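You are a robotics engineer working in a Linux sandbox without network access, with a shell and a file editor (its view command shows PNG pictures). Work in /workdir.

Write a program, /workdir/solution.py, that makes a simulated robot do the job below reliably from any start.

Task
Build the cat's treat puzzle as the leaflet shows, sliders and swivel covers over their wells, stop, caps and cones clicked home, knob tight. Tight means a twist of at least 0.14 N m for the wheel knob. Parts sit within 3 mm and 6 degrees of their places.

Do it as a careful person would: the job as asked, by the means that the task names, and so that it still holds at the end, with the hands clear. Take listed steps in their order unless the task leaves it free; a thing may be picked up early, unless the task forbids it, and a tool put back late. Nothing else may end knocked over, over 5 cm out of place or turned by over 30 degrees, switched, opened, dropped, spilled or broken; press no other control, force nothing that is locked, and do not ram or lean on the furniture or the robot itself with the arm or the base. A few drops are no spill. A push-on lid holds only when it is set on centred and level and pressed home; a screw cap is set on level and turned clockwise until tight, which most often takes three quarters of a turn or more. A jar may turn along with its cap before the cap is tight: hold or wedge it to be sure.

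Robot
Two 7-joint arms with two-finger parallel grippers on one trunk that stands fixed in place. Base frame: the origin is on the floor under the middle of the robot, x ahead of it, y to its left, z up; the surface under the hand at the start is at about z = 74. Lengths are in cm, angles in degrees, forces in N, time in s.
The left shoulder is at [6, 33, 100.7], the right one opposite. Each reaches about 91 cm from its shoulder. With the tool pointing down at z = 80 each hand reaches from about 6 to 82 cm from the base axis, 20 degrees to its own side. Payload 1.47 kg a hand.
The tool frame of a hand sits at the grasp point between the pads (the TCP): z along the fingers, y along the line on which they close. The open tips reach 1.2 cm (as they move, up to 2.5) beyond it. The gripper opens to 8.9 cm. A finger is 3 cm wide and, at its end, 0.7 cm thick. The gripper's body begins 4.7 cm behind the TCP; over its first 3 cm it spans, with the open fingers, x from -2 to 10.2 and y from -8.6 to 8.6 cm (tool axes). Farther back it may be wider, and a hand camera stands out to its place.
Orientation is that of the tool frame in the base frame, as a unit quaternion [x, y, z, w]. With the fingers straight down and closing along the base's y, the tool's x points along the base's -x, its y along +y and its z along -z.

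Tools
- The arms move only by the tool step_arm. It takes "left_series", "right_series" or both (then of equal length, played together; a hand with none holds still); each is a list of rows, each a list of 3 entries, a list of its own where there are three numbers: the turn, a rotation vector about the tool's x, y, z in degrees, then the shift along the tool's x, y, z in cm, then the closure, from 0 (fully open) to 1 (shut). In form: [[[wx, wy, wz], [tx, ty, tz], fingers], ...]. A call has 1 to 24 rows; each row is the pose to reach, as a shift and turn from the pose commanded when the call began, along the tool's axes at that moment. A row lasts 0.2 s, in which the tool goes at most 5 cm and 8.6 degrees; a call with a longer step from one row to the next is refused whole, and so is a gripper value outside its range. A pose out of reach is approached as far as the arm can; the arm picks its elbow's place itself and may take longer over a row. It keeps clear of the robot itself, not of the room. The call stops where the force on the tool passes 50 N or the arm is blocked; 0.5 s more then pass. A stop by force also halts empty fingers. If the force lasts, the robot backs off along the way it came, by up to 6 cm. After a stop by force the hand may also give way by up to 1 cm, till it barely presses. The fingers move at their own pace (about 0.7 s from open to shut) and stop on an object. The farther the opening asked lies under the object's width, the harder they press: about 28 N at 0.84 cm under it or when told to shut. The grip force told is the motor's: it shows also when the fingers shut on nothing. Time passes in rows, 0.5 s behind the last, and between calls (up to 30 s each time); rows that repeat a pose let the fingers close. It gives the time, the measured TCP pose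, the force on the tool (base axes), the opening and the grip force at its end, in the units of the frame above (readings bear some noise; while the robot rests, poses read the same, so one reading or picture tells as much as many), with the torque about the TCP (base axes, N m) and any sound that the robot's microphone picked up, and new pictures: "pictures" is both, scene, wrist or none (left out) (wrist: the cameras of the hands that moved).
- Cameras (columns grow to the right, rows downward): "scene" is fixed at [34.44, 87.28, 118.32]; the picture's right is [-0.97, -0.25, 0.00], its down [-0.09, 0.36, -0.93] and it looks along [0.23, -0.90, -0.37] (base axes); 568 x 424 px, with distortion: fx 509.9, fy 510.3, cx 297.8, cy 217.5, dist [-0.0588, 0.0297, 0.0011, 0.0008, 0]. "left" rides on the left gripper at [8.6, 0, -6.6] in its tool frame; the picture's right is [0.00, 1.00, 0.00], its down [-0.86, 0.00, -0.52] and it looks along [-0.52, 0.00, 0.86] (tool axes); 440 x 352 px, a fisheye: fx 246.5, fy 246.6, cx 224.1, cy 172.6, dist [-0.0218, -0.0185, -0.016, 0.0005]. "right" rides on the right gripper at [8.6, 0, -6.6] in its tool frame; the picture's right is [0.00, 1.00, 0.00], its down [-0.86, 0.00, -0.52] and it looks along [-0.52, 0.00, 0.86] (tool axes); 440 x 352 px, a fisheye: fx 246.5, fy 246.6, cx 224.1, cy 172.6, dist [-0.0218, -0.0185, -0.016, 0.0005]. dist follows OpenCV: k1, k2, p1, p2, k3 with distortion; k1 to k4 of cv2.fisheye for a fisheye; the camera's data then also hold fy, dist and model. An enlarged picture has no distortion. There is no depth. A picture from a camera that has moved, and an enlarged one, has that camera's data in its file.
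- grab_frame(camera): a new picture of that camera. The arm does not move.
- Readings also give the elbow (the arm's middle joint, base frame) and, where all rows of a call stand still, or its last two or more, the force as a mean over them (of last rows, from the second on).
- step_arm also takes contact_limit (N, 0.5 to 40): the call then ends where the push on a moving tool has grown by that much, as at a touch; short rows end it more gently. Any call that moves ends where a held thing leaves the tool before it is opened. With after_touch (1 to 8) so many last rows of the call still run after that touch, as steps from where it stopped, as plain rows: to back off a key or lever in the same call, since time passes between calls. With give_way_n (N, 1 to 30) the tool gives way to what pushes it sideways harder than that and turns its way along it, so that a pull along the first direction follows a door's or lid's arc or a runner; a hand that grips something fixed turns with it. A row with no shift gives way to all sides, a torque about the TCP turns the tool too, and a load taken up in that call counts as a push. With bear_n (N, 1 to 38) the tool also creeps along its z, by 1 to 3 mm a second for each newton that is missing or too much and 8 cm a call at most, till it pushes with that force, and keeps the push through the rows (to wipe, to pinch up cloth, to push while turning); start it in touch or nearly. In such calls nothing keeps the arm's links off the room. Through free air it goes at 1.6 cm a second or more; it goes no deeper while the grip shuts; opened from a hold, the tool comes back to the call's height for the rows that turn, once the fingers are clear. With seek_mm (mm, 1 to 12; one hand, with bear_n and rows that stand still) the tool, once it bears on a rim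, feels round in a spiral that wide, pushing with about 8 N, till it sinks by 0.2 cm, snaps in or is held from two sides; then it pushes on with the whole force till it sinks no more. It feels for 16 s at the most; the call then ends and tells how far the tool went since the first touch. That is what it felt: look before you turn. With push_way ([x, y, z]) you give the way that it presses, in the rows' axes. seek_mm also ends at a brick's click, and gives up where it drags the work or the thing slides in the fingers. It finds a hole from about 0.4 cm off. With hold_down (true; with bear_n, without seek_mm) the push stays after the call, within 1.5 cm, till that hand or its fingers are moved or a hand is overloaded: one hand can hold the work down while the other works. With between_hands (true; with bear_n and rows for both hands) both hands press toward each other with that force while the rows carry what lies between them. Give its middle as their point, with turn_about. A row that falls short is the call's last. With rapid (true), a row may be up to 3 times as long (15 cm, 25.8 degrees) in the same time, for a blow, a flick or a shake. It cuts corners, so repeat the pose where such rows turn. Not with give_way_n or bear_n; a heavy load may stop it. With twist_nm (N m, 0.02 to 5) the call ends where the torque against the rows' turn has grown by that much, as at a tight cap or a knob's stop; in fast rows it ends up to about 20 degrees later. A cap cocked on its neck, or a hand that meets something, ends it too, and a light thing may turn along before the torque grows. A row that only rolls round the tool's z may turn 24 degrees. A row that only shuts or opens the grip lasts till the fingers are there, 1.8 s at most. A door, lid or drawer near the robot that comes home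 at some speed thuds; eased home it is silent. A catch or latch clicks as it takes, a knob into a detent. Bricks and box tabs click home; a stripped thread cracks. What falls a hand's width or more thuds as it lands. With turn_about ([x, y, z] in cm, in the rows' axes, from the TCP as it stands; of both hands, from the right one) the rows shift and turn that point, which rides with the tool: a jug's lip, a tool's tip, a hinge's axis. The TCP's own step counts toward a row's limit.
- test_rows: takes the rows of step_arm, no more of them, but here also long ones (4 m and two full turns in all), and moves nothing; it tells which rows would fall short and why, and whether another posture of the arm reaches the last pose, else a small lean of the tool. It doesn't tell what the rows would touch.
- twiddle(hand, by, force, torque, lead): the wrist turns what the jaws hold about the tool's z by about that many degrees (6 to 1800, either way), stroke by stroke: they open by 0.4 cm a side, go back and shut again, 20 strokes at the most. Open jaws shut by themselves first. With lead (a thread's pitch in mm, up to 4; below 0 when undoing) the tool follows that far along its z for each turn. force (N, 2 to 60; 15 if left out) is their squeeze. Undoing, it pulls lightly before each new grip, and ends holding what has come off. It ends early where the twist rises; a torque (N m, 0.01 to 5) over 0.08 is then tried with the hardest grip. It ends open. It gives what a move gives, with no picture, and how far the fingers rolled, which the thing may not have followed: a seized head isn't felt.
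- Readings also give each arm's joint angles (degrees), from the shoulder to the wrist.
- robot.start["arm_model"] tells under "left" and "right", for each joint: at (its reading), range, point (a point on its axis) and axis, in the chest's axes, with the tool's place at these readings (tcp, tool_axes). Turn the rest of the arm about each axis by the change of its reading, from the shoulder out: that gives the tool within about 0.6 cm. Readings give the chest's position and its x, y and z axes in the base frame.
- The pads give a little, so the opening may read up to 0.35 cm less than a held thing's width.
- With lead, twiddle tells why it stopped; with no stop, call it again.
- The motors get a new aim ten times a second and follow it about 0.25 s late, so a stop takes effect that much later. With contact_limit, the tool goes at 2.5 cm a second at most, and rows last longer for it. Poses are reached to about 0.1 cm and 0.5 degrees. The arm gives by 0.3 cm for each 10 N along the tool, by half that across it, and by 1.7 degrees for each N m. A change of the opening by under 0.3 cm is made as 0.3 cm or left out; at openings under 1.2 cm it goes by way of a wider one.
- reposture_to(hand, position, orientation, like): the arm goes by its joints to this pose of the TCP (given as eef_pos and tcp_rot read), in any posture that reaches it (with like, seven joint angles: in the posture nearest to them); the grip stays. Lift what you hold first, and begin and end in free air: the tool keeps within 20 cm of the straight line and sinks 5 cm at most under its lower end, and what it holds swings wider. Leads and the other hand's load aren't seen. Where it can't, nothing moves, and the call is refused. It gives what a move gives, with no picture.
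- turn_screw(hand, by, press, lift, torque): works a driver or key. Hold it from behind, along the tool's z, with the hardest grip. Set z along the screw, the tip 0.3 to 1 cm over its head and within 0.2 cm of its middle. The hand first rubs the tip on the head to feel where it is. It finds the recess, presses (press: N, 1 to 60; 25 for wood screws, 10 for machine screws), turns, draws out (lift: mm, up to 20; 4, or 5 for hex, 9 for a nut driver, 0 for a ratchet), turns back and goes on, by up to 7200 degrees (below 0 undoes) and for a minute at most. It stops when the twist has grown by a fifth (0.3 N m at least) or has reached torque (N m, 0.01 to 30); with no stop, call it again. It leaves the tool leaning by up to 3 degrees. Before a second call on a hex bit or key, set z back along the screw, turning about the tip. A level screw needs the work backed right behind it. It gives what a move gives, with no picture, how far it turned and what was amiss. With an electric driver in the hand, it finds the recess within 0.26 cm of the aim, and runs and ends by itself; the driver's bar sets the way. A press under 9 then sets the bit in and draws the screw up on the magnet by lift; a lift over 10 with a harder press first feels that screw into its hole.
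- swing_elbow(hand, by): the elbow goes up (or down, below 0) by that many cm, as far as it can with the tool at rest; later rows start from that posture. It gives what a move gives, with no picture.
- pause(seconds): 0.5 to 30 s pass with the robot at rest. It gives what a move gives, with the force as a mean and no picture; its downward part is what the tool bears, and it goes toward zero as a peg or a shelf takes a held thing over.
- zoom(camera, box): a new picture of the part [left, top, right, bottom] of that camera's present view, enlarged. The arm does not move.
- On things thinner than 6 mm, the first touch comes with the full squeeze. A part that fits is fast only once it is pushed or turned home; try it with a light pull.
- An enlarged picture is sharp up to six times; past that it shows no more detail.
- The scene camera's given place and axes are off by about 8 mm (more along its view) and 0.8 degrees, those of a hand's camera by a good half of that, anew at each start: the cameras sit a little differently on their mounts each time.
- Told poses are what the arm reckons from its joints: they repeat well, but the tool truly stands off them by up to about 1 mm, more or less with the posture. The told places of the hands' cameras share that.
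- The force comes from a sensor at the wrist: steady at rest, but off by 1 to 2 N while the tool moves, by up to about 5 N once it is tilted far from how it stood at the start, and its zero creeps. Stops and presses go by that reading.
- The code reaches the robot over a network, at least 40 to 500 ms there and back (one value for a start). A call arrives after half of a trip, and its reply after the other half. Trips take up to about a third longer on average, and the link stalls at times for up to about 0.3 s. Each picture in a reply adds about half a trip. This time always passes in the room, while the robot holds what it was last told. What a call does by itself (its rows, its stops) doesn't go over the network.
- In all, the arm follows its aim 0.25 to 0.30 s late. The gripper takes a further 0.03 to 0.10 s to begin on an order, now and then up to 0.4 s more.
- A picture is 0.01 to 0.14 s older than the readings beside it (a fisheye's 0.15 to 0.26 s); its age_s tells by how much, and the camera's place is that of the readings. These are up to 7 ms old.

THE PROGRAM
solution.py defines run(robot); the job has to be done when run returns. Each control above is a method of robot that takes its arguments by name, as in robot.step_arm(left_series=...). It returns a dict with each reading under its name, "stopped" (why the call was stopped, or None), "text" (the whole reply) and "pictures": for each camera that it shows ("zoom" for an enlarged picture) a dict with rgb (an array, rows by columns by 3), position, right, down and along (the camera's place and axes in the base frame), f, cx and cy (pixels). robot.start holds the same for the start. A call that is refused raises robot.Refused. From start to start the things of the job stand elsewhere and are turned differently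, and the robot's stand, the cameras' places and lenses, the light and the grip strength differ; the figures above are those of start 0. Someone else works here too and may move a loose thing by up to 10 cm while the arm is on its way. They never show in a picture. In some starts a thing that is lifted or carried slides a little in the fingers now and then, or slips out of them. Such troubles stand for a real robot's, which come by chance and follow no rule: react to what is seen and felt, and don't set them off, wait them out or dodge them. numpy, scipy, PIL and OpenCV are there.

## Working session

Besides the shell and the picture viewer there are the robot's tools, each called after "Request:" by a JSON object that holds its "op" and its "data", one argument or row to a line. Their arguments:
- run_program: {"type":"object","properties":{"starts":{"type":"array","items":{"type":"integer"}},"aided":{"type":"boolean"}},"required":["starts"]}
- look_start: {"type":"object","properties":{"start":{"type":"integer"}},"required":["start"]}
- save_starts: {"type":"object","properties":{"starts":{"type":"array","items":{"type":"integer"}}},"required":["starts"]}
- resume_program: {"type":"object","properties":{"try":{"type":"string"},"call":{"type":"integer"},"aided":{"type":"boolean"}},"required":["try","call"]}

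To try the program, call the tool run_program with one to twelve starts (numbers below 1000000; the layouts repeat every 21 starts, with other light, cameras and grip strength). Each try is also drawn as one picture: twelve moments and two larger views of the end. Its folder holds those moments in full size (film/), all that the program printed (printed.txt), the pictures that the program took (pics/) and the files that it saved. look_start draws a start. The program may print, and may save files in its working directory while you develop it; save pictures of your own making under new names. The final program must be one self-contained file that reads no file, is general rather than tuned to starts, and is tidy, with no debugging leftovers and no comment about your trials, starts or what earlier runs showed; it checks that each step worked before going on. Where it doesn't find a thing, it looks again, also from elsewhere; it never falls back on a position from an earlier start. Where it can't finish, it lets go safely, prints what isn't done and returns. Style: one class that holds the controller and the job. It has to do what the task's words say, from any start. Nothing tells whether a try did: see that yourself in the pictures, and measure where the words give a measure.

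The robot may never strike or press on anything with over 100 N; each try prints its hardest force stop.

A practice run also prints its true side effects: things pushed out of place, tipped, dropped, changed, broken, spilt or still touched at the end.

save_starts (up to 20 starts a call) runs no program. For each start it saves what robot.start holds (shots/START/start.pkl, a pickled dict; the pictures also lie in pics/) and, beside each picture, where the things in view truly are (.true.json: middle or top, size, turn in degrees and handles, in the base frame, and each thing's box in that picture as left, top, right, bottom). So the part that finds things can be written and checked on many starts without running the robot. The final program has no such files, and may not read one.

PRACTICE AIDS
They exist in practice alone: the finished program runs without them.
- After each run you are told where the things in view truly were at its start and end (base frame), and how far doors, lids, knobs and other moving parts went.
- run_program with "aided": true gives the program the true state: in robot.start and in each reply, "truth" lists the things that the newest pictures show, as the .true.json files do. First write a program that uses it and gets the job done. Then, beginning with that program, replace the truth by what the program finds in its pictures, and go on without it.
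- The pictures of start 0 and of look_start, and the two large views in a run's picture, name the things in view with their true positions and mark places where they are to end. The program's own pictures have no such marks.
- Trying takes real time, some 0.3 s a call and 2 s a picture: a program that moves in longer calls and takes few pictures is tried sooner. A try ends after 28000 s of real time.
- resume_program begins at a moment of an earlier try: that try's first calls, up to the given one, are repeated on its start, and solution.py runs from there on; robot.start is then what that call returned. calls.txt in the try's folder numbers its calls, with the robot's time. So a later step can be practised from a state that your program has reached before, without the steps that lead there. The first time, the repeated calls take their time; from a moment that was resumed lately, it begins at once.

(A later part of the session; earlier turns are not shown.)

```bash
cd /workdir; ls; ls dev; wc -l dev/*.py; cat dev/build.sh
```

```text
dev
pics
runs
shots
solution.py
start0
v
b0.pkl
b1.pkl
ba2.py
ba3.py
ba4.py
ba5.py
ba6.py
ba7.py
ba8.py
ba_board.py
base.py
build.sh
col.py
core.py
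core_v2.py
debug.py
draw.py
ed.py
eng0.py
find.py
find_v2.py
job.py
job0.py
job_v1.py
job_v2.py
lib.py
m5.pkl
mont.py
ortho.py
plan.py
plan_v2.py
pp.py
run_full.py
run_knob.py
run_survey.py
run_x.py
show.py
t1.py
t2.py
t3.py
t4.py
t5.py
t6.py
t7.py
t8.py
truth.py
    33 dev/ba2.py
    12 dev/ba3.py
    12 dev/ba4.py
    12 dev/ba5.py
    18 dev/ba6.py
    38 dev/ba7.py
    56 dev/ba8.py
    70 dev/ba_board.py
    52 dev/base.py
    29 dev/col.py
   481 dev/core.py
   455 dev/core_v2.py
    76 dev/debug.py
    18 dev/draw.py
     7 dev/ed.py
   103 dev/eng0.py
   223 dev/find.py
   207 dev/find_v2.py
   883 dev/job.py
    52 dev/job0.py
   515 dev/job_v1.py
   731 dev/job_v2.py
     4 dev/lib.py
    15 dev/mont.py
    17 dev/ortho.py
   140 dev/plan.py
   116 dev/plan_v2.py
    19 dev/pp.py
     8 dev/run_full.py
    17 dev/run_knob.py
    21 dev/run_survey.py
    21 dev/run_x.py
    23 dev/show.py
    17 dev/t1.py
    11 dev/t2.py
    12 dev/t3.py
    38 dev/t4.py
     6 dev/t5.py
    21 dev/t6.py
    12 dev/t7.py
    13 dev/t8.py
     8 dev/truth.py
  4622 total
#!/bin/sh
# build.sh run-file
cd /workdir; cat dev/core.py dev/find.py dev/plan.py dev/job.py "$@" > solution.py
python3 -c "import ast;ast.parse(open('/workdir/solution.py').read())"
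```

```bash
cd /workdir; cat dev/core.py
```

```text
"""Builds the cat's treat puzzle with two arms and their hand cameras.

Lengths are in cm, angles in degrees, poses are 4 x 4 matrices in the base frame.
"""
from contextlib import suppress
from functools import lru_cache
from itertools import dropwhile, product, takewhile
from types import SimpleNamespace as Record

import cv2
import numpy as np
from numpy.linalg import inv, norm
from scipy import fft
from scipy.optimize import least_squares
from scipy.spatial import ConvexHull
from scipy.spatial.transform import Rotation

HANDS = ("left", "right")
SIDE = {"left": 1, "right": -1}
TABLE_Z = 74.0
FULL_GAP = 8.88
UP = np.array([0.0, 0.0, 1.0])
GIVE = np.array([0.018, 0.018, 0.04])  # how far the arm gives for each newton
THREAD_PITCH = 0.15
TIGHT = 0.21  # N m, with a margin over the 0.14 that the knob needs


# ---------------------------------------------------------------- poses

def rot(axis, degrees):
    return Rotation.from_euler(axis, degrees, degrees=True).as_matrix()


def rigid(point=(0, 0, 0), turn=None):
    pose = np.eye(4)
    pose[:3, 3] = point
    if turn is not None:
        pose[:3, :3] = turn
    return pose


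def flat(x, y, z, yaw=0.0):
    return rigid((x, y, z), rot("z", yaw))


def raised(pose, height):
    return rigid(UP * height) @ pose


def swung(pose, point, degrees):
    """The pose turned about the upright line through a point."""
    return flat(*point, degrees) @ rigid(-point) @ pose


def tilt_of(pose):
    return np.degrees(np.arccos(np.clip(pose[2, 2], -1, 1)))


def apply(pose, points):
    return np.asarray(points, float) @ pose[:3, :3].T + pose[:3, 3]


def nudged(pose, step, axes=np.eye(3)):
    """The pose shifted (cm) and turned (radians) about its own origin, along the given axes."""
    turn = Rotation.from_rotvec(axes @ step[3:]).as_matrix()
    return rigid(pose[:3, 3] + axes @ step[:3], turn @ pose[:3, :3])


def difference(pose, origin, axes=np.eye(3)):
    """The step by which `origin` has to be nudged to become `pose`."""
    turn = Rotation.from_matrix(pose[:3, :3] @ origin[:3, :3].T).as_rotvec()
    return np.r_[(pose[:3, 3] - origin[:3, 3]) @ axes, turn @ axes]


def wrap(degrees, period=360.0):
    return (degrees + period / 2) % period - period / 2


def azimuth(vector):
    return np.degrees(np.arctan2(vector[1], vector[0]))


def angle_between(a, b):
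    return np.degrees(Rotation.from_matrix(a[:3, :3].T @ b[:3, :3]).magnitude())


def hand_turn(heading, pitch):
    """Tool axes with the camera on the side of `heading` and the fingers pitched toward that side."""
    return rot("z", heading) @ np.diag([1.0, -1.0, -1.0]) @ rot("y", pitch)


def heading_of(tool):
    return azimuth(tool[:3, 1]) + 90


def pitch_of(tool):
    return np.degrees(np.arcsin(tool[2, 0]))


# ---------------------------------------------------------------- shapes

def circle(x, y, z, radius, count=32):
    angles = (np.arange(count) + 0.5) * 2 * np.pi / count
    return np.stack([x + radius * np.cos(angles), y + radius * np.sin(angles), np.full(count, z)], -1)


def lathe(x, y, profile, count=32):
    return np.vstack([circle(x, y, z, radius, count) for radius, z in profile])


def rounded(radius, foot, top, fillet):
    """Profile of a cylinder with a rounded top edge."""
    arc = np.radians([0, 30, 60, 90])
    return [(radius, foot)] + list(zip(radius - fillet * (1 - np.cos(arc)), top - fillet * (1 - np.sin(arc))))


def box(xs, ys, zs):
    return np.array(list(product(xs, ys, zs)), float)


def rounded_box(half_x, half_y, foot, top, corner, fillet):
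    return np.vstack([lathe(sx * (half_x - corner), sy * (half_y - corner), rounded(corner, foot, top, fillet), 16)
                      for sx, sy in product((-1, 1), repeat=2)])


def make_shape(solids, rims=(), step=0.2):
    """A union of convex solids and rims of holes (loop, normal), with sample points along all edges."""
    planes, edges = [], []
    for index, points in enumerate(solids):
        hull = ConvexHull(points)
        normals = hull.equations[:, :3]
        planes.append(np.unique(np.round(hull.equations, 6), axis=0))
        for face, (corners, neighbours) in enumerate(zip(hull.simplices, hull.neighbors)):
            for j, other in enumerate(neighbours):
                if other > face and normals[face] @ normals[other] < 1 - 1e-7:
                    edges.append((points[corners[j - 1]], points[corners[j - 2]], normals[face], normals[other], index))
    for loop, normal in rims:
        edges += [(a, b, normal, normal, -1) for a, b in zip(loop, np.roll(loop, 1, 0))]
    start, end, left, right, owner = (np.array(column) for column in zip(*edges))
    length = norm(end - start, axis=1)
    count = np.maximum(1, np.round(length / step)).astype(int)
    edge = np.repeat(np.arange(len(edges)), count)
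    along = np.concatenate([(np.arange(n) + 0.5) / n for n in count])[:, None]
    corners = np.vstack(solids)
    centre = (corners.min(0) + corners.max(0)) / 2
    return Record(
        solids=solids, planes=planes, corners=corners, centre=centre, radius=norm(corners - centre, axis=1).max(),
        balls=[(s.mean(0), norm(s - s.mean(0), axis=1).max()) for s in solids],
        points=start[edge] + (end - start)[edge] * along, tangents=((end - start) / length[:, None])[edge],
        left=left[edge], right=right[edge], owner=owner[edge], weight=(length / count / step)[edge].clip(0, 1),
        sharp=((left * right).sum(1) < 0.75)[edge] | (owner[edge] < 0))


def hidden(shape, eye, points, owner=None, grow=-0.02):
    """Which of the points the shape hides from the eye (all in the shape's frame)."""
    result = np.zeros(len(points), bool)
    rays = points - eye
    rays = rays / norm(rays, axis=1, keepdims=True)
    for index, (planes, (middle, radius)) in enumerate(zip(shape.planes, shape.balls)):
        offset = middle - eye
        near = offset @ offset - (rays @ offset) ** 2 < (radius + 2 * abs(grow)) ** 2
        near &= ~result if owner is None else ~result & (owner != index)
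        if not near.any():
            continue
        at_eye = planes[:, :3] @ eye + planes[:, 3] - grow
        at_point = points[near] @ planes[:, :3].T + planes[:, 3] - grow
        crossing = at_eye / np.where(at_eye == at_point, 1e-9, at_eye - at_point)
        enters = np.where((at_eye > 0) & (at_point <= 0), crossing, 0).max(1)
        leaves = np.where((at_eye <= 0) & (at_point > 0), crossing, 1).min(1)
        result[near] = (enters < leaves) & ~((at_eye > 0) & (at_point > 0)).any(1)
    return result


# ---------------------------------------------------------------- the kit, as the leaflet shows it

BOARD_HEIGHT = 2.2
BOARD_HALF = (15.0, 10.5)
TRACK_Y = -7.53
TRACK_HEIGHT = 0.94
BAY_X = 8.76
SLIDER_WELLS = [(-11.8 + 5.2 * i, TRACK_Y) for i in range(4)]
COVER_WELLS = [(-12.2 + 4.8 * i, 4.4) for i in range(3)]
PINS = [(x, 8.4) for x, _ in COVER_WELLS]
RINGS = [(-11.8, -1.32), (-5.6, -1.32)]
PEGS = [(0.6 + 4.2 * i, -1.82) for i in range(4)]
POST = (7.8, 5.36)


def board_shape():
    solids = [box((-15, 15), (-10.5, 10.5), (-1.95, 0))]
    solids += [lathe(x, y, [(1.71, 0), (1.71, 0.49), (1.56, 0.64)]) for x, y in RINGS]
    solids += [lathe(x, y, [(0.4, 0), (0.4, 1.9), (0.3, 2.0)], 16) for x, y in PINS]
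    solids += [lathe(x, y, [(0.455, 0), (0.455, 0.9), (0.355, 1.0)], 16) for x, y in PEGS]
    solids += [lathe(*POST, [(0.48, 0), (0.48, 2.7)], 16), lathe(*POST, [(0.375, 2.7), (0.375, 3.76)], 16)]
    for side in (-1, 1):
        lip, inner, outer = (TRACK_Y + side * half for half in (1.77, 2.27, 2.78))
        solids += [box((-14.6, 11.6), (inner, outer), (0, TRACK_HEIGHT)),
                   box((-14.13, 6.4), (lip, inner), (0.7, TRACK_HEIGHT))]
    solids += [box(xs, (TRACK_Y - 2.27, TRACK_Y + 2.27), (0, TRACK_HEIGHT)) for xs in ((-14.6, -14.13), (11.12, 11.6))]
    rims = [(circle(x, y, 0, 1.295), UP) for x, y in SLIDER_WELLS + COVER_WELLS]
    rims += [(circle(x, y, 0.64, 1.295), UP) for x, y in RINGS]
    return make_shape(solids, rims, step=0.3)


BOARD = board_shape()
SHAPES = {
    "slider": make_shape([rounded_box(2.0, 2.2, 0, 0.57, 0.3, 0.07), lathe(0, 0, rounded(0.8, 0.57, 2.58, 0.23))]),
    "stop": make_shape([rounded_box(2.15, 2.2, 0, 0.98, 0.1, 0.07), rounded_box(1.3, 0.7, 0.98, 2.58, 0.16, 0.14)]),
    "cover": make_shape(
        [np.vstack([lathe(0, 0.2, rounded(1.9, 0, 0.67, 0.05)), lathe(0, 4.2, rounded(0.97, 0, 0.67, 0.05))]),
         lathe(0, 4.2, rounded(1.2, 0, 0.7, 0.05)), lathe(0, 0, rounded(0.7, 0.67, 2.39, 0.24))],
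        [(circle(0, 4.2, 0.7, 0.445), UP)]),
    "cap": make_shape([lathe(0, 0, rounded(1.0, 0, 1.6, 0.17))]),
    "hat": make_shape([lathe(0, 0, rounded(2.1, 0, 2.8, 0.17))]),
    "cone": make_shape([lathe(0, 0, [(1.1, 0), (1.1, 1.8), (0.555, 3.77), (0.47, 3.92), (0.34, 3.98)])]),
    "wheel": make_shape([lathe(0, 0, [(4.1, 0), (4.1, 1.2)], 48), lathe(0, 0, [(1.3, 1.2), (1.3, 2.55)])],
                        [(circle(0, 0, 1.2, 3.8, 48), UP), (circle(0, 0, 2.55, 0.555), UP)]),
    "knob": make_shape([lathe(0, 0, rounded(1.5, 0, 1.8, 0.18))]),
}

COLOURS = {  # log(red / green) and log(blue / green), less those of the table
    "wood": (0, 0), "grey": (-0.23, 0.36), "red": (0.85, 0.25), "yellow": (0.01, -1.0), "green": (-0.85, -0.22),
    "blue": (-0.73, 0.92), "orange": (0.38, -0.4), "purple": (0.12, 1.0), "teal": (-1.0, 0.39)}


def grounded(shape, turn):
    """The shape's pose when it is turned so, touches the ground and has its middle over the origin."""
    middle = turn @ shape.centre
    return rigid((-middle[0], -middle[1], -(shape.corners @ turn[2]).min()), turn)


def resting(shape, tilt, spin=0):
    """The shape's pose on the ground when it is spun about its axis and then tipped about x."""
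    return grounded(shape, rot("x", tilt) @ rot("z", spin))


def make_kind(name, count, colour, patch, period, widths, floor, lies=False, wall=0.0, hole=0.0):
    """A kind of part.

    `patch` is the radius of its colour seen from above and `period` the turn that maps it onto itself (0: round).
    It is `widths` wide between the fingers (one: at any heading; two: across its y and its x), down to the height `floor`.
    A drum, which can lie on its side, is straight up to the height `wall`; `lies` tells that it may do so from the outset.
    Where a drum's ends look alike, the lower one has a hole of the radius `hole`.
    """
    form = name.split()[-1]
    shape = SHAPES[form]
    upright, lying = resting(shape, 0), resting(shape, 90)
    leaning = [resting(shape, 20, spin) for spin in range(0, max(period, 1), 45)]
    return Record(name=name, form=form, shape=shape, count=count, colour=colour, patch=patch, period=period,
                  widths=widths, floor=floor, wall=wall, hole=hole, height=shape.corners[:, 2].max(),
                  pivot=(0, 4.2 if form == "cover" else 0, 0), bears=11 if period == 0 else 5,
                  usual=[upright] + lies * [lying], rests=[upright] + bool(wall) * [lying], leans=leaning)


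SLIDER_COLOURS = ("red", "yellow", "green", "blue")
KINDS = {kind.name: kind for kind in [
    *(make_kind(colour + " slider", 1, colour, 2.0, 180, (1.6,), 1.15) for colour in SLIDER_COLOURS),
    make_kind("stop", 1, "grey", 2.1, 180, (1.4, 2.6), 1.25),
    make_kind("cover", 3, "orange", 1.8, 360, (1.4,), 0.95),
    make_kind("cap", 3, "black", 1.0, 0, (2.0,), 0.3, wall=1.45, hole=0.42),
    make_kind("hat", 2, "purple", 2.0, 0, (4.2,), 1.2, wall=2.6, hole=1.75),
    make_kind("cone", 4, "teal", 1.3, 0, (2.2,), 0.4, wall=1.85, lies=True),
    make_kind("wheel", 1, "grey", 3.8, 0, (2.6,), 1.45),
    make_kind("knob", 1, "red", 1.4, 0, (3.0,), 0.3, wall=1.6, hole=0.4)]}


def make_step(name, place, seat, entry, rests_at=0.0):
    """A part goes to `place` on the board, where its foot ends at the height `seat`.

    It first meets the board at the height `entry`, and stays `rests_at` over its seat until it is pressed or screwed home.
    """
    return Record(kind=KINDS[name], pose=flat(*place, seat), entry=entry, rests_at=rests_at)


STEPS = [
    *(make_step(colour + " slider", well, 0, TRACK_HEIGHT) for colour, well in zip(SLIDER_COLOURS, SLIDER_WELLS)),
    make_step("stop", (BAY_X, TRACK_Y), 0, TRACK_HEIGHT, 0.2),
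    *(make_step("cover", (x, y - 4.2), 0, 2.0) for x, y in PINS),
    *(make_step("cap", pin, 0.78, 2.0, 0.25) for pin in PINS),
    *(make_step("hat", ring, 0, 0.64) for ring in RINGS),
    *(make_step("cone", peg, 0, 1.0, 0.25) for peg in PEGS),
    make_step("wheel", POST, 0, 3.76),
    make_step("knob", POST, 2.7, 3.76, 0.92)]


def is_in_place(step, pose):
    """Whether a pose on the board is well within what is allowed; parts that slide or swivel can be set more closely."""
    allowed = 0.2 if step.kind.form in ("slider", "cover") else 0.3
    turn = wrap(azimuth(pose[:3, 0]), step.kind.period) if step.kind.period else 0
    return norm((pose - step.pose)[:2, 3]) < allowed and abs(turn) < 3.5


# ---------------------------------------------------------------- the hand

CAMERA = np.array([8.6, 0.0, -6.6])


def tip_depth(gap):
    """How far the finger tips reach beyond the TCP; they swing on links."""
    return np.sqrt(5.5 ** 2 - (gap / 2 - 0.9) ** 2) - 3.0


@lru_cache(maxsize=None)
def hand_shape(gap):
    """Fingers, links and palm as the hand's camera sees them; the first six solids are the finger ends."""
    tip, half = tip_depth(gap), max(gap / 2, 0.005)
    ends, rest = [], [box((-3.8, 3.8), (-5.5, 5.5), (-9, -5.6))]
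    for side in (-1, 1):
        pad, blade, rib = (side * (half + depth) for depth in (0.22, 0.73, 1.37))
        ends += [box((-1.46, 1.46), (side * half, pad), (tip - 3.4, tip - 0.06)),
                 box((-1.5, 1.5), (pad, blade), (tip - 3.4, tip)),
                 box((-0.9, 0.9), (blade, rib), (tip - 3.4, tip - 1.17))]
        rest.append(np.vstack([box((-1.5, 1.5), (side * half, side * (half + 1.9)), (tip - 3.2,)),
                               box((-1.7, 1.7), (side * half, side * (half + 3.6)), (tip - 5.6,)),
                               box((-1.9, 1.9), (side * 1.0, side * 5.5), (-7.0,))]))
    return make_shape(ends + rest, step=0.15)


# ---------------------------------------------------------------- pictures

def make_view(picture, tool, gap, mount):
    """A picture with its camera's pose; `mount` corrects the told pose, in the tool's frame."""
    axes = np.stack([picture["right"], picture["down"], picture["along"]], 1)
    rgb = cv2.GaussianBlur(picture["rgb"].astype(np.float32) / 255, (0, 0), 0.7)
    view = Record(
        rgb=rgb, lab=cv2.cvtColor(rgb, cv2.COLOR_RGB2Lab), size=np.array(rgb.shape[1::-1]),
        focal=np.array([picture["f"], picture.get("fy", picture["f"])]), middle=np.array([picture["cx"], picture["cy"]]),
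        fisheye=picture.get("dist"), told=rigid(picture["position"], Rotation.from_matrix(axes).as_matrix()),
        tool=tool, hand=hand_shape(round(gap, 1)))
    view.grain = max(0.25, float(np.median(norm(np.diff(view.lab, axis=1), axis=2))))
    return remounted(view, mount)


def remounted(view, mount):
    return Record(**{**vars(view), "camera": view.tool @ mount @ inv(view.tool) @ view.told})


def project(view, points):
    local = apply(inv(view.camera), points)
    if view.fisheye is None:
        return view.middle + view.focal * local[..., :2] / np.maximum(local[..., 2:], 1e-3)
    across = np.maximum(norm(local[..., :2], axis=-1), 1e-9)
    angle = np.minimum(np.arctan2(across, local[..., 2]), 1.3)
    bent = angle * (1 + sum(k * angle ** (2 * i + 2) for i, k in enumerate(view.fisheye[:4])))
    return view.middle + view.focal * local[..., :2] * (bent / across)[..., None]


def in_picture(view, pixels, border=4):
    inside = ((pixels > border) & (pixels < view.size - 1 - border)).all(-1)
    if view.fisheye is not None:
        angles = (pixels - view.middle) / view.focal
        inside &= (norm(angles, axis=-1) < 0.92) & (angles[..., 1] < 0.52)
    return inside


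def sample(image, pixels):
    pixels = pixels.astype(np.float32)
    return cv2.remap(image, pixels[..., 0], pixels[..., 1], cv2.INTER_LINEAR, borderMode=cv2.BORDER_REPLICATE)


def blocked(view, points, blockers=(), grow=0.06):
    """Which points are out of the picture or behind the hand or another (shape, pose)."""
    result = ~in_picture(view, project(view, points))
    for shape, pose in [(view.hand, view.tool), *blockers]:
        back, open_ = inv(pose), np.flatnonzero(~result)
        result[open_] = hidden(shape, apply(back, view.camera[:3, 3]), apply(back, points[open_]), grow=grow)
    return result


def visible_edges(view, shape, pose, blockers=()):
    """Indices of the shape's edge samples that the view shows as an outline or a crease."""
    eye = apply(inv(pose), view.camera[:3, 3])
    left, right = (((eye - shape.points) * normals).sum(1) > 0 for normals in (shape.left, shape.right))
    index = np.flatnonzero((left ^ right) | (left & right & shape.sharp))
    index = index[in_picture(view, project(view, apply(pose, shape.points[index])))]
    index = index[~hidden(shape, eye, shape.points[index], shape.owner[index])]
    if shape is view.hand:
        return index[(shape.owner[index] < 6) & (shape.points[index, 2] > shape.corners[:, 2].max() - 2.2)]
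    return index[~blocked(view, apply(pose, shape.points[index]), blockers, grow=0.02)]


def edge_pixels(view, shape, pose, index):
    """The samples' places in space and in the picture, and the edges' normals there."""
    points = apply(pose, shape.points[index])
    pixels = project(view, points)
    along = project(view, points + 0.01 * shape.tangents[index] @ pose[:3, :3].T) - pixels
    along /= norm(along, axis=1, keepdims=True) + 1e-12
    return points, pixels, along[:, ::-1] * [1, -1]


def pixels_per_cm(view, points):
    return view.focal[0] / np.median(norm(np.atleast_2d(points) - view.camera[:3, 3], axis=1))


LAB_WEIGHTS = np.float32([0.8, 1, 1])
FINE = (0.3, 0.2, 0.12, 0.08, 0.05, 0.05)
COARSE = (0.8, 0.6, 0.45) + FINE


def edge_profiles(view, pixels, normals, reach, pitch):
    """Edge strength along each normal, in units of the picture's grain."""
    count = int(np.ceil(reach / pitch)) + 2
    offsets = np.arange(-count, count + 1) * pitch
    lines = pixels[:, None] + offsets[:, None] * normals[:, None]
    sideways = (normals[:, ::-1] * [1, -1])[:, None]
    colours = sum(sample(view.lab, lines + shift * sideways) for shift in (-1.5, 0, 1.5)) / 3
    return offsets[1:-1], norm((colours[:, 2:] - colours[:, :-2]) * LAB_WEIGHTS, axis=2) / (2 * pitch * view.grain)


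def nearest_edges(view, pixels, normals, reach):
    """Offset and strength of the most likely edge along each normal."""
    pitch = 0.5 if reach < 8 else 1.0
    offsets, strength = edge_profiles(view, pixels, normals, reach, pitch)
    middle = strength[:, 1:-1]
    peaks = (middle >= strength[:, :-2]) & (middle > strength[:, 2:])
    best = np.where(peaks, np.sqrt(middle) * np.exp(-(offsets[1:-1] / reach) ** 2), 0).argmax(1)
    rows = np.arange(len(best))
    before, peak, after = (strength[rows, best + k] for k in range(3))
    fine = (0.5 * (before - after) / np.minimum(before - 2 * peak + after, -1e-6)).clip(-1, 1)
    return offsets[best + 1] + pitch * fine, np.where(peaks[rows, best], peak, 0)


def edge_equations(view, shape, pose, reach, axes=np.eye(3), blockers=()):
    """Normal equations for the step that brings the shape's edges onto the view's, and how many of them were found."""
    index = visible_edges(view, shape, pose, blockers)
    if len(index) < 5:
        return np.zeros((6, 6)), np.zeros(6), 0.0, 0.0
    points, pixels, normals = edge_pixels(view, shape, pose, index)
    scale = pixels_per_cm(view, points)
    span = max(2.0, reach * scale)
    offsets, strength = nearest_edges(view, pixels, normals, span)
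    slope = np.stack([((project(view, points + 1e-3 * axis) - pixels) * normals).sum(1) / 1e-3 for axis in axes.T], 1)
    jacobian = np.hstack([slope, np.cross((points - pose[:3, 3]) @ axes, slope)])
    spread = max(0.6, span / 3)
    weight = shape.weight[index] * ((strength - 1.5) / 4).clip(0, 1) / (1 + (offsets / spread) ** 2) ** 2 / (2 * spread) ** 2
    found = shape.weight[index] @ ((strength > 2.5) & (np.abs(offsets) < max(0.9, 0.035 * scale)))
    return jacobian.T @ (jacobian * weight[:, None]), jacobian.T @ (weight * offsets), found, shape.weight[index].sum()


def fit(views, shape, pose, sigma, reaches=FINE, axes=np.eye(3), blockers=(), prior=None):
    """Move a shape until its edges lie on the pictures' edges.

    `sigma` tells how far it may shift (cm) and turn (degrees) along `axes` from `prior`.
    Gives the pose, the share of the edges that were found, how many samples were in view, and how firmly they hold it.
    """
    prior = pose if prior is None else prior
    stiffness = 1 / np.maximum(np.r_[sigma[:3], np.radians(sigma[3:])], 1e-6) ** 2
    for reach in reaches:
        matrix, vector, found, seen = map(sum, zip(*[edge_equations(v, shape, pose, reach, axes, blockers) for v in views]))
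        step = np.linalg.solve(matrix + np.diag(stiffness), vector - stiffness * difference(pose, prior, axes))
        pose = nudged(pose, step, axes)
    return Record(pose=pose, share=found / max(seen, 1e-6), seen=seen, firmness=matrix)


def edge_field(lab, grain):
    """Each pixel's edge direction as a complex number (at twice the angle), of length 0 to 1 by its strength."""
    dx, dy = (cv2.Sobel(lab, -1, *order) * (LAB_WEIGHTS / 8) for order in ((1, 0), (0, 1)))
    field = (dx * dx - dy * dy).sum(2) + 2j * (dx * dy).sum(2)
    power = np.abs(field) + 1e-9
    return field / power * np.sqrt(power) / (np.sqrt(power) + 6 * grain)


def best_shift(view, shape, pose, reach, blockers=(), keep_height=True):
    """Slide a shape across the picture by up to `reach` cm to where its edges match best: (score, pose)."""
    index = visible_edges(view, shape, pose, blockers)
    if len(index) < 5:
        return 0.0, pose
    points, pixels, normals = edge_pixels(view, shape, pose, index)
    if not hasattr(view, "field"):
        view.field = edge_field(view.lab, view.grain).astype(np.complex64)
    span = int(np.ceil(reach * pixels_per_cm(view, points)))
    field = np.pad(view.field, span)
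    wanted = (normals[:, 0] - 1j * normals[:, 1]) ** 2 * shape.weight[index]
    scores = sum(field[v:v + 2 * span + 1, u:u + 2 * span + 1] * np.complex64(w)
                 for (u, v), w in zip(np.round(pixels).astype(int), wanted)).real
    row, column = np.unravel_index(scores.argmax(), scores.shape)
    middle = points.mean(0)
    ways = np.eye(3)[:2] if keep_height else view.camera[:3, :2].T
    slope = (project(view, middle + 0.01 * ways) - project(view, middle)).T / 0.01
    shift = np.linalg.solve(slope, [column - span, row - span]) @ ways
    return scores[row, column] / shape.weight[index].sum(), rigid(shift) @ pose
```

```bash
cd /workdir; cat dev/find.py dev/plan.py
```

```text
# ---------------------------------------------------------------- finding things on the table

CELL = 0.4
GRID = np.stack(np.meshgrid(np.arange(16, 108, CELL), np.arange(-72, 80, CELL), indexing="ij"), -1)


def look_up(chart, points):
    """A chart's values under the points; a chart covers GRID, in cells of any size."""
    size = np.array(chart.shape[:2])
    index = (((np.asarray(points)[..., :2] - GRID[0, 0]) / CELL + 0.5) * size / GRID.shape[:2]).astype(int).clip(0, size - 1)
    return chart[index[..., 0], index[..., 1]]


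def disc(radius, cell=CELL):
    reach = int(np.ceil(radius / cell))
    return (np.hypot(*np.mgrid[-reach:reach + 1, -reach:reach + 1]) * cell <= radius).astype(np.uint8)


def silhouette(view, shape, pose):
    mask = np.zeros(view.size[::-1], np.uint8)
    for solid in shape.solids:
        cv2.fillConvexPoly(mask, cv2.convexHull(project(view, apply(pose, solid)).clip(-4000, 4000).astype(np.int32)), 1)
    return mask


def from_above(view, image, z):
    """The picture laid on the level plane at height z, and how well each cell is seen (0 to 1)."""
    points = np.dstack([GRID, np.full(GRID.shape[:2], z)])
    pixels = project(view, points)
    hand = cv2.dilate(silhouette(view, view.hand, view.tool), np.ones((21, 21), np.uint8))
    rays = view.camera[:3, 3] - points
    steepness = rays[..., 2] / norm(rays, axis=2)
    return sample(image, pixels), in_picture(view, pixels) * (sample(hand, pixels) == 0) * (steepness > 0.55) * steepness ** 2


def find_board(views):
    """The board's pose, from the place and turn at which its edges match the views best."""
    field = weight = 0
    for view in views:
        lab, seen = from_above(view, view.lab, TABLE_Z + BOARD_HEIGHT + 0.3)
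        field, weight = field + seen * edge_field(lab, view.grain), weight + seen
    size = [fft.next_fast_len(n) for n in GRID.shape[:2]]
    spectrum = fft.fft2((field / (weight + 0.2)).astype(np.complex64), size)
    level = BOARD.sharp & (np.abs(BOARD.tangents[:, 2]) < 0.1) & (BOARD.points[:, 2] > -0.1) & (BOARD.points[:, 2] < 1)
    level &= (BOARD.left[:, 2] > 0.9) | (BOARD.right[:, 2] > 0.9)
    guesses = []
    for yaw in range(0, 360, 3):
        points, tangents = (v[level] @ rot("z", yaw).T for v in (BOARD.points, BOARD.tangents))
        template = np.zeros(size, np.complex64)
        np.add.at(template, tuple(np.round(points[:, :2] / CELL).astype(int).T), (tangents[:, 0] - 1j * tangents[:, 1]) ** 2)
        scores = fft.ifft2(spectrum * fft.fft2(template).conj()).real[:GRID.shape[0], :GRID.shape[1]]
        scores = cv2.GaussianBlur(scores, (0, 0), 1)
        guesses.append((scores.max(), *GRID[np.unravel_index(scores.argmax(), scores.shape)], yaw))
    _, x, y, yaw = max(guesses)
    return flat(x, y, TABLE_Z + BOARD_HEIGHT, yaw)


def table_colour(views):
    shots = [from_above(view, view.rgb, TABLE_Z) for view in views]
    colours = np.vstack([rgb[seen > 0] for rgb, seen in shots])
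    return np.median(colours[colours[:, 0] > 1.35 * colours[:, 2]], axis=0)


def tint(rgb, table):
    """log(red / green), log(blue / green) and log(green) of colours, less those of the table."""
    logs = np.log((rgb + 0.02) / (table + 0.02))
    return logs[..., [0, 2, 1]] - logs[..., [1]] * [1, 1, 0]


def colour_of(tints):
    """The index of the nearest of the named colours."""
    return np.stack([norm(tints[..., :2] - colour, axis=-1) for colour in COLOURS.values()]).argmin(0)


def has_colour(own, ground, name):
    """Whether a tint is the named colour; glare and shade may have changed its strength, but not its hue."""
    seen, wanted = (complex(*np.subtract(colour, COLOURS["grey"])) for colour in (own[:2], COLOURS.get(name, (0, 0))))
    if name in ("grey", "black"):
        return abs(seen) < 0.4 and (name == "grey" or own[2] < ground[2] - 0.3)
    return abs(seen / wanted) > 0.35 and abs(np.angle(seen / wanted, deg=True)) < 28


def table_charts(views, z, dimmest=-0.9):
    """The cells that some view shows as bare wood, and those that some view shows as white."""
    bare, pale = np.zeros((2, *GRID.shape[:2]), np.uint8)
    for view in views:
        rgb, seen = from_above(view, view.rgb, z)
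        tints = tint(rgb, view.table)
        labels, brightness = colour_of(tints), tints[..., 2]
        bare |= cv2.morphologyEx(np.uint8((labels == 0) & (brightness > dimmest) & (seen > 0)), cv2.MORPH_OPEN, disc(0.6))
        pale |= (labels == 1) & (brightness > -0.5) & (seen > 0)
    _, patches, sizes, _ = cv2.connectedComponentsWithStats(bare)
    return np.uint8(patches == 1 + sizes[1:, cv2.CC_STAT_AREA].argmax()), pale


def filled(bare):
    """A chart of the bare table with the holes closed that small things leave in it."""
    return cv2.morphologyEx(np.pad(bare, 20), cv2.MORPH_CLOSE, disc(6))[20:-20, 20:-20]


def stranger_heights(bare, pale, known):
    """Safe heights for what is neither table nor kit: small things, white leaflets that lean back, and tall things."""
    inside = np.maximum.accumulate(bare, 0) & np.maximum.accumulate(bare, 1)
    strange = cv2.morphologyEx(inside & (1 - bare) & (1 - known), cv2.MORPH_OPEN, disc(0.8))
    _, patches, sizes, _ = cv2.connectedComponentsWithStats(strange)
    large = np.uint8(strange & (sizes[patches, cv2.CC_STAT_AREA] * CELL ** 2 > 40))
    large = cv2.morphologyEx(large, cv2.MORPH_CLOSE, disc(2))
    white = cv2.blur(np.float32(pale & large), (15, 15)) > 0.5 * cv2.blur(np.float32(large), (15, 15))
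    depth = np.zeros(bare.shape)
    for row in range(1, len(depth)):
        depth[row] = (depth[row - 1] + CELL) * large[row]
    heights = np.maximum(np.where(white, np.minimum(2.7 * depth, 30), 25.0 * large), 4.5 * (strange & (1 - large)))
    return np.float32(heights).repeat(2, 0).repeat(2, 1)


def spots(views, kinds, z):
    """For each kind, the places where a patch of its colour and size stands out, the likeliest first."""
    shares, weight = dict.fromkeys([*COLOURS, "black"], 0), 0.02
    for view in views:
        rgb, seen = from_above(view, view.rgb, z + 1)
        tints = tint(rgb, view.table)
        labels, level = colour_of(tints), np.uint8((tints[..., 2] * 50 + 180).clip(0, 255))
        for index, name in enumerate(COLOURS):
            shares[name] += seen * (labels == index)
        shares["black"] += seen * (labels <= 1) * ((cv2.medianBlur(level, 15) - np.float32(level)) / 20 - 0.5).clip(0, 1)
        weight += seen
    found = {}
    for kind in kinds:
        inner, gap, outer = disc(kind.patch), disc(kind.shape.radius + 0.5), disc(kind.shape.radius + 2)
        inside, near, far = (cv2.filter2D(shares[kind.colour] / weight, -1, k.astype(float)) for k in (inner, gap, outer))
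        contrast = cv2.GaussianBlur(inside / inner.sum() - 1.5 * (far - near) / (outer.sum() - gap.sum()), (0, 0), 1.5)
        peaks = (contrast == cv2.dilate(contrast, disc(kind.patch + 1))) & (contrast > 0.12)
        found[kind.name] = np.insert(GRID[peaks][np.argsort(-contrast[peaks])], 2, z + 1, axis=1)
    return found


def colour_match(view, kind, pose, blockers=()):
    """How well the part's outline holds one patch of the part's colour (0 to 1)."""
    inside = silhouette(view, kind.shape, pose)
    reach = 2 * int(0.8 * pixels_per_cm(view, pose[:3, 3])) + 1
    near = cv2.dilate(inside, np.ones((reach, reach), np.uint8))
    for shape, where in [(view.hand, view.tool), *blockers]:
        near &= 1 - silhouette(view, shape, where)
    tints, inside = tint(view.rgb[near > 0], view.table), inside[near > 0] > 0
    if min(inside.sum(), (~inside).sum()) < 10:
        return 0.0
    own, ground = np.median(tints[inside], axis=0), np.median(tints[~inside], axis=0)
    if not has_colour(own, ground, kind.colour):
        return 0.0
    scale = [1, 1, 1 if kind.colour == "black" else 0.2]
    patch = norm((tints - own) * scale, axis=1) < norm((tints - ground) * scale, axis=1)
    return (patch & inside).sum() / (patch | inside).sum()


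def refit(view, shape, pose, sigma, turns, axes=np.eye(3), blockers=(), enough=0.88):
    """Fit a shape from where it is expected; if its edges are not all there, also from these turns and from shifted places."""
    best = fit([view], shape, pose, sigma, axes=axes, blockers=blockers)
    for turn in [] if best.share > enough else [(0, 0, 0), *turns]:
        start = nudged(pose, np.r_[0, 0, 0, np.radians(turn)], axes)
        _, start = best_shift(view, shape, start, 2.5 * max(sigma[:3]), blockers, keep_height=sigma[2] < 0.5 * sigma[0])
        result = fit([view], shape, start, sigma, axes=axes, blockers=blockers)
        best = result if result.share > best.share + 0.03 else best
    return best


def examine(view, kind, point, ground, rests, reach=1.5, blockers=(), level=True):
    """The pose of a part that shows near a point and rests on the height `ground`, with a score from 0 to 1.

    It is tried in each of the resting poses at each turn; unless it is `level`, it may also lean on something.
    """
    eye, guesses = view.camera[:3, 3], []
    for rest in rests:
        x, y, _ = eye + (point - eye) * (ground + apply(rest, kind.shape.centre)[2] - eye[2]) / (point[2] - eye[2])
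        for yaw in np.arange(0, max(kind.period, 1) if rest[2, 2] > 0.99 else 360, 12):
            guesses.append(best_shift(view, kind.shape, flat(x, y, ground, yaw) @ rest, reach, blockers))
    sigma, reaches = ((0.4, 0.4, 0.08, 0.5, 0.5, 15), (0.5, *FINE)) if level else ((0.6, 0.6, 0.7, 15, 15, 15), COARSE)
    results = [fit([view], kind.shape, pose, sigma, reaches, blockers=blockers)
               for _, pose in sorted(guesses, key=lambda guess: -guess[0])[:4 if level else 10]]
    best = max(results, key=lambda result: result.share * (0.1 + colour_match(view, kind, result.pose, blockers)))
    best = refit(view, kind.shape, best.pose, sigma, [(0, 0, -6), (0, 0, 6)], blockers=blockers)
    best.score = np.sqrt(best.share * colour_match(view, kind, best.pose, blockers)) * (best.seen > 8)
    return best


def shows_hole(view, kind, pose):
    """Whether the upper end of a standing drum is darker within the radius of its hole than round it."""
    radii = 0.7 * kind.hole, (kind.hole + kind.widths[0] / 2) / 2
    inner, outer = (sample(view.rgb, project(view, apply(pose, circle(0, 0, kind.height, radius)))[None])[0].sum(1) for radius in radii)
    return np.median(inner / (outer + 0.01)) < 0.7


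def sight_board(view, board, depths):
    """The board as one view shows it, when the camera may be off along its view by any of `depths`."""
    guesses = sorted((best_shift(view, BOARD, raised(board, depth), 2.0) for depth in depths), key=lambda guess: -guess[0])
    poses = [fit([view], BOARD, pose, (2, 2, 2, 0.2, 0.2, 3), (0.45, 0.3, 0.2)).pose for _, pose in guesses[:2]]
    return max((fit([view], BOARD, pose, (2, 2, 2, 3, 3, 3)) for pose in poses), key=lambda result: result.share)


def solve_mount(views, board, board_z):
    """The camera's true place on the tool, from views of the board: (mount, board's pose, number of views that agree)."""
    arm_play = np.diag(np.r_[[0.04] * 3, np.radians([0.1] * 3)] ** 2)
    mount, agreeing = np.eye(4), 0
    for depths in (np.arange(-2.4, 2.5, 0.6), (-0.4, 0, 0.4), (0,)):
        seen = [(view.tool, sight_board(remounted(view, mount), board, depths)) for view in views]
        seen = [(tool, result.pose, np.linalg.cholesky(inv(inv(result.firmness + np.eye(6)) + arm_play)).T)
                for tool, result in seen if result.share > 0.4 and result.seen > 300]
        if not seen:
            break

        def unpack(x):
            return nudged(rigid(CAMERA), x[:6]) @ rigid(-CAMERA), nudged(board, np.r_[x[6:9], 0, 0, x[9]])

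        def errors(x):
            change, pose = unpack(x)
            misses = [weight @ difference(tool @ change @ inv(tool) @ shown, pose) for tool, shown, weight in seen]
            return np.concatenate([*misses, x[:3] / 0.8, x[3:6] / 0.015, [(pose[2, 3] - board_z) / 0.02]])

        result = least_squares(errors, least_squares(errors, np.zeros(10), loss="soft_l1").x, loss="cauchy", f_scale=2)
        change, board = unpack(result.x)
        mount, agreeing = change @ mount, (norm(result.fun[:6 * len(seen)].reshape(-1, 6), axis=1) < 5).sum()
    return mount, board, agreeing


# ---------------------------------------------------------------- room and reach

FINE_CELL, FINE_SIZE = CELL / 2, 2 * np.array(GRID.shape[:2])
WRIST_BACK, WRIST_OFFSET, UPPER_ARM, FOREARM, ARM_LENGTH = 24.7, 7.6, 29.8, 35.1, 63.7
APPROACH_GAP, RELEASE_GAP = 1.4, 0.8


def paint(chart, shape, pose):
    """Raise a fine chart of heights to the tops of a shape's solids."""
    for solid in shape.solids:
        points = apply(pose, solid)
        corners = ((points[:, :2] - GRID[0, 0] + CELL / 2) / FINE_CELL - 0.5)[:, ::-1]
        mask = cv2.fillConvexPoly(np.zeros(chart.shape, np.uint8), cv2.convexHull(np.int32(corners * 16)), 1, shift=4)
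        chart[mask > 0] = chart[mask > 0].clip(points[:, 2].max(), None)
    return chart


def make_room(heights):
    """Charts of heights with margins for the fingers, for the hand's body and for the wrist."""
    coarse = cv2.dilate(heights, np.ones((2, 2), np.uint8))[1::2, 1::2]
    return Record(heights=heights, near=cv2.dilate(heights, disc(0.25, FINE_CELL)),
                  far=cv2.dilate(coarse, disc(1.3)), wide=cv2.dilate(coarse, disc(6)))


def surface(xs, ys, zs, step):
    """Points on the faces of a box."""
    axes = [np.linspace(low, high, 1 + int(np.ceil(abs(high - low) / step))) for low, high in (xs, ys, zs)]
    points = box(*axes)
    return points[((points == points.min(0)) | (points == points.max(0))).any(1)]


@lru_cache(maxsize=None)
def hand_points(gap):
    """Points on the fingers and points on the rest of the hand."""
    tip, half = tip_depth(gap), gap / 2
    fingers = np.vstack([surface((-1.5, 1.5), (half, half + 0.73), (tip - 2.4, tip), 0.6),
                         surface((-0.9, 0.9), (half + 1.0, half + 1.38), (tip - 2.4, tip - 1.17), 0.6),
                         surface((-1.6, 1.6), (half, half + 2.0), (tip - 4.4, tip - 3.0), 0.8)])
    links = surface((-1.9, 1.9), (half + 0.5, half + 4.2), (-6.5, tip - 5.4), 1.7)
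    body = [surface((-3.8, 3.8), (-5.5, 5.5), (-16, -5.2), 2.2), surface((6.5, 10.2), (-3, 3), (-11, -4.7), 2),
            surface((-6.3, -3.8), (-3, 3), (-13.5, -9.5), 2), links, links * [1, -1, 1]]
    return np.vstack([fingers, fingers * [1, -1, 1]]), np.vstack(body)


def wrist_of(tools, shoulder):
    """Where the arm's wrist joint lies: it is set off from the tool's axis toward the arm."""
    axis = tools[..., :3, 2]
    behind = tools[..., :3, 3] - WRIST_BACK * axis
    inward = (shoulder - behind) * [1, 1, 0]
    inward = inward - axis * (inward * axis).sum(-1, keepdims=True)
    return behind + WRIST_OFFSET * inward / (norm(inward, axis=-1, keepdims=True) + 1e-9)


def stretch_of(tool, shoulder):
    return norm(wrist_of(tool, shoulder) - shoulder)


def clearance(room, tool, gap, shoulder):
    """How far the hand could sink before it comes too near to anything."""
    fingers, body = (apply(tool, points) for points in hand_points(round(gap, 1)))
    wrist = wrist_of(tool, shoulder)
    return min((fingers[:, 2] - look_up(room.near, fingers)).min() - 0.08, (body[:, 2] - look_up(room.far, body)).min() - 0.7,
               wrist[2] - look_up(room.wide, wrist) - 7)


def strain(tools, shoulder):
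    """How awkward tool poses are for the arm; infinite where it does not get there."""
    reach = wrist_of(tools, shoulder) - shoulder
    stretch = norm(reach, axis=-1)
    at_wrist = np.arccos(((stretch ** 2 + FOREARM ** 2 - UPPER_ARM ** 2) / (2 * stretch * FOREARM)).clip(-1, 1))
    forearm = np.degrees(np.arcsin(reach[..., 2] / stretch) - at_wrist) + 77
    out = tools[..., :3, 3] - shoulder
    bearing = np.arctan2(out[..., 1], out[..., 0])
    twist = np.abs(wrap(np.degrees(np.arctan2(tools[..., 1, 1], tools[..., 0, 1]) - bearing) + 90))
    lean = np.degrees(np.arccos(-tools[..., 2, 2].clip(-1, 1)))
    outward = tools[..., 0, 2] * np.cos(bearing) + tools[..., 1, 2] * np.sin(bearing)
    cost = (twist / 100) ** 2 + lean / 15 + (stretch - 59).clip(0) ** 2 / 8 + (30 - stretch).clip(0) / 5
    bend = forearm - np.degrees(np.arctan2(outward, -tools[..., 2, 2]))
    cost += ((28 - bend).clip(0) / 10) ** 2 + (bend - 85).clip(0) / 10 + np.sin(np.radians(lean)) - outward
    return np.where((stretch < ARM_LENGTH) & (stretch > 20) & (twist < 140), cost, np.inf)


def tip_pose(point, heading, pitch, gap, inset=0.375):
    """The tool's pose with the lowest edge of its finger tips at the point's height, and the tips over the point."""
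    turn = hand_turn(heading, pitch)
    along = (inset - 1.5) * np.clip(pitch / 45, -1, 1)
    rise = (1.5 - abs(along)) * abs(np.sin(np.radians(pitch)))
    return rigid(point + UP * rise - turn @ [along, 0, tip_depth(gap)], turn)


def is_upright(pose):
    return tilt_of(pose) < 38


def middle_of(part):
    return apply(part.pose, part.kind.shape.centre)


def settled(kind, pose):
    """The pose on a level ground, over the origin, in which a part rests with the same side up."""
    hinge = np.cross(UP, pose[:3, 2])
    tilt = 0 if is_upright(pose) else 90 if tilt_of(pose) < 142 else 180
    turn = Rotation.from_rotvec(hinge / (norm(hinge) + 1e-9) * np.radians(tilt - tilt_of(pose)))
    return grounded(kind.shape, turn.as_matrix() @ pose[:3, :3])


def pad_overlap(kind, hold, width):
    """Over what length the pads bear on a drum's wall."""
    along = apply(inv(hold), np.linspace((0, 0, 0), (0, 0, kind.wall), 30))
    return kind.wall * np.mean((np.abs(along[:, 0]) < 1.5) & (np.abs(along[:, 2] - tip_depth(width) + 1.5) < 1.5))


def holds(kind, pose, end):
    """Ways to hold a part that is to rest as in `end` afterwards.

    Each has the tool's pose in the part's frame, the width between the fingers, a cost, and the height
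    from which the part has to fall at the end because the finger tips stand out under it.
    """
    up = end[2, :3]
    if is_upright(pose) and is_upright(end):
        frame, point = np.eye(4), UP * kind.floor
        ways = [(turn, kind.widths[turn // 90 % len(kind.widths)]) for turn in range(0, 360, 15 if len(kind.widths) == 1 else 90)]
    else:
        frame, point = inv(pose), np.r_[apply(pose, kind.shape.centre)[:2], apply(pose, kind.shape.corners)[:, 2].min() + 0.2]
        ways = [(azimuth(pose[:3, 0]) + turn, kind.widths[0]) for turn in (90, 270)]
    if pose[2, :3] @ up > 0.78:
        if abs(up[2]) < 0.5:
            ways += [(heading + 90, kind.height) for heading, _ in ways]
        stances = [(pitch, 0) for pitch in range(0, 51, 10)] + list(product((0, 10), (-0.95, 0.95)))
        return [Record(tool=frame @ tip_pose(point + rot("z", heading)[:, 0] * aside, heading, pitch, width), width=width, cost=5 * abs(aside), fall=0)
                for (heading, width), (pitch, aside) in product(ways, stances)]
    result = []
    for (heading, width), pitch in product(ways, (-35, -30, 55, 60)):
        tool = frame @ tip_pose(point, heading, pitch, width)
        spare = (apply(tool, box((-1.5, 1.5), (0,), (tip_depth(width),))) @ up).min() - (kind.shape.corners @ up).min() - 0.15
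        tries = [Record(tool=rigid(-up * (spare + fall)) @ tool, width=width, cost=3 * fall, fall=fall) for fall in (0, 0.2, 0.4, 0.6)]
        result += [hold for hold in tries if tool[:3, 2] @ up < -0.4 and pad_overlap(kind, hold.tool, width) > 0.42][:1]
    return result
```

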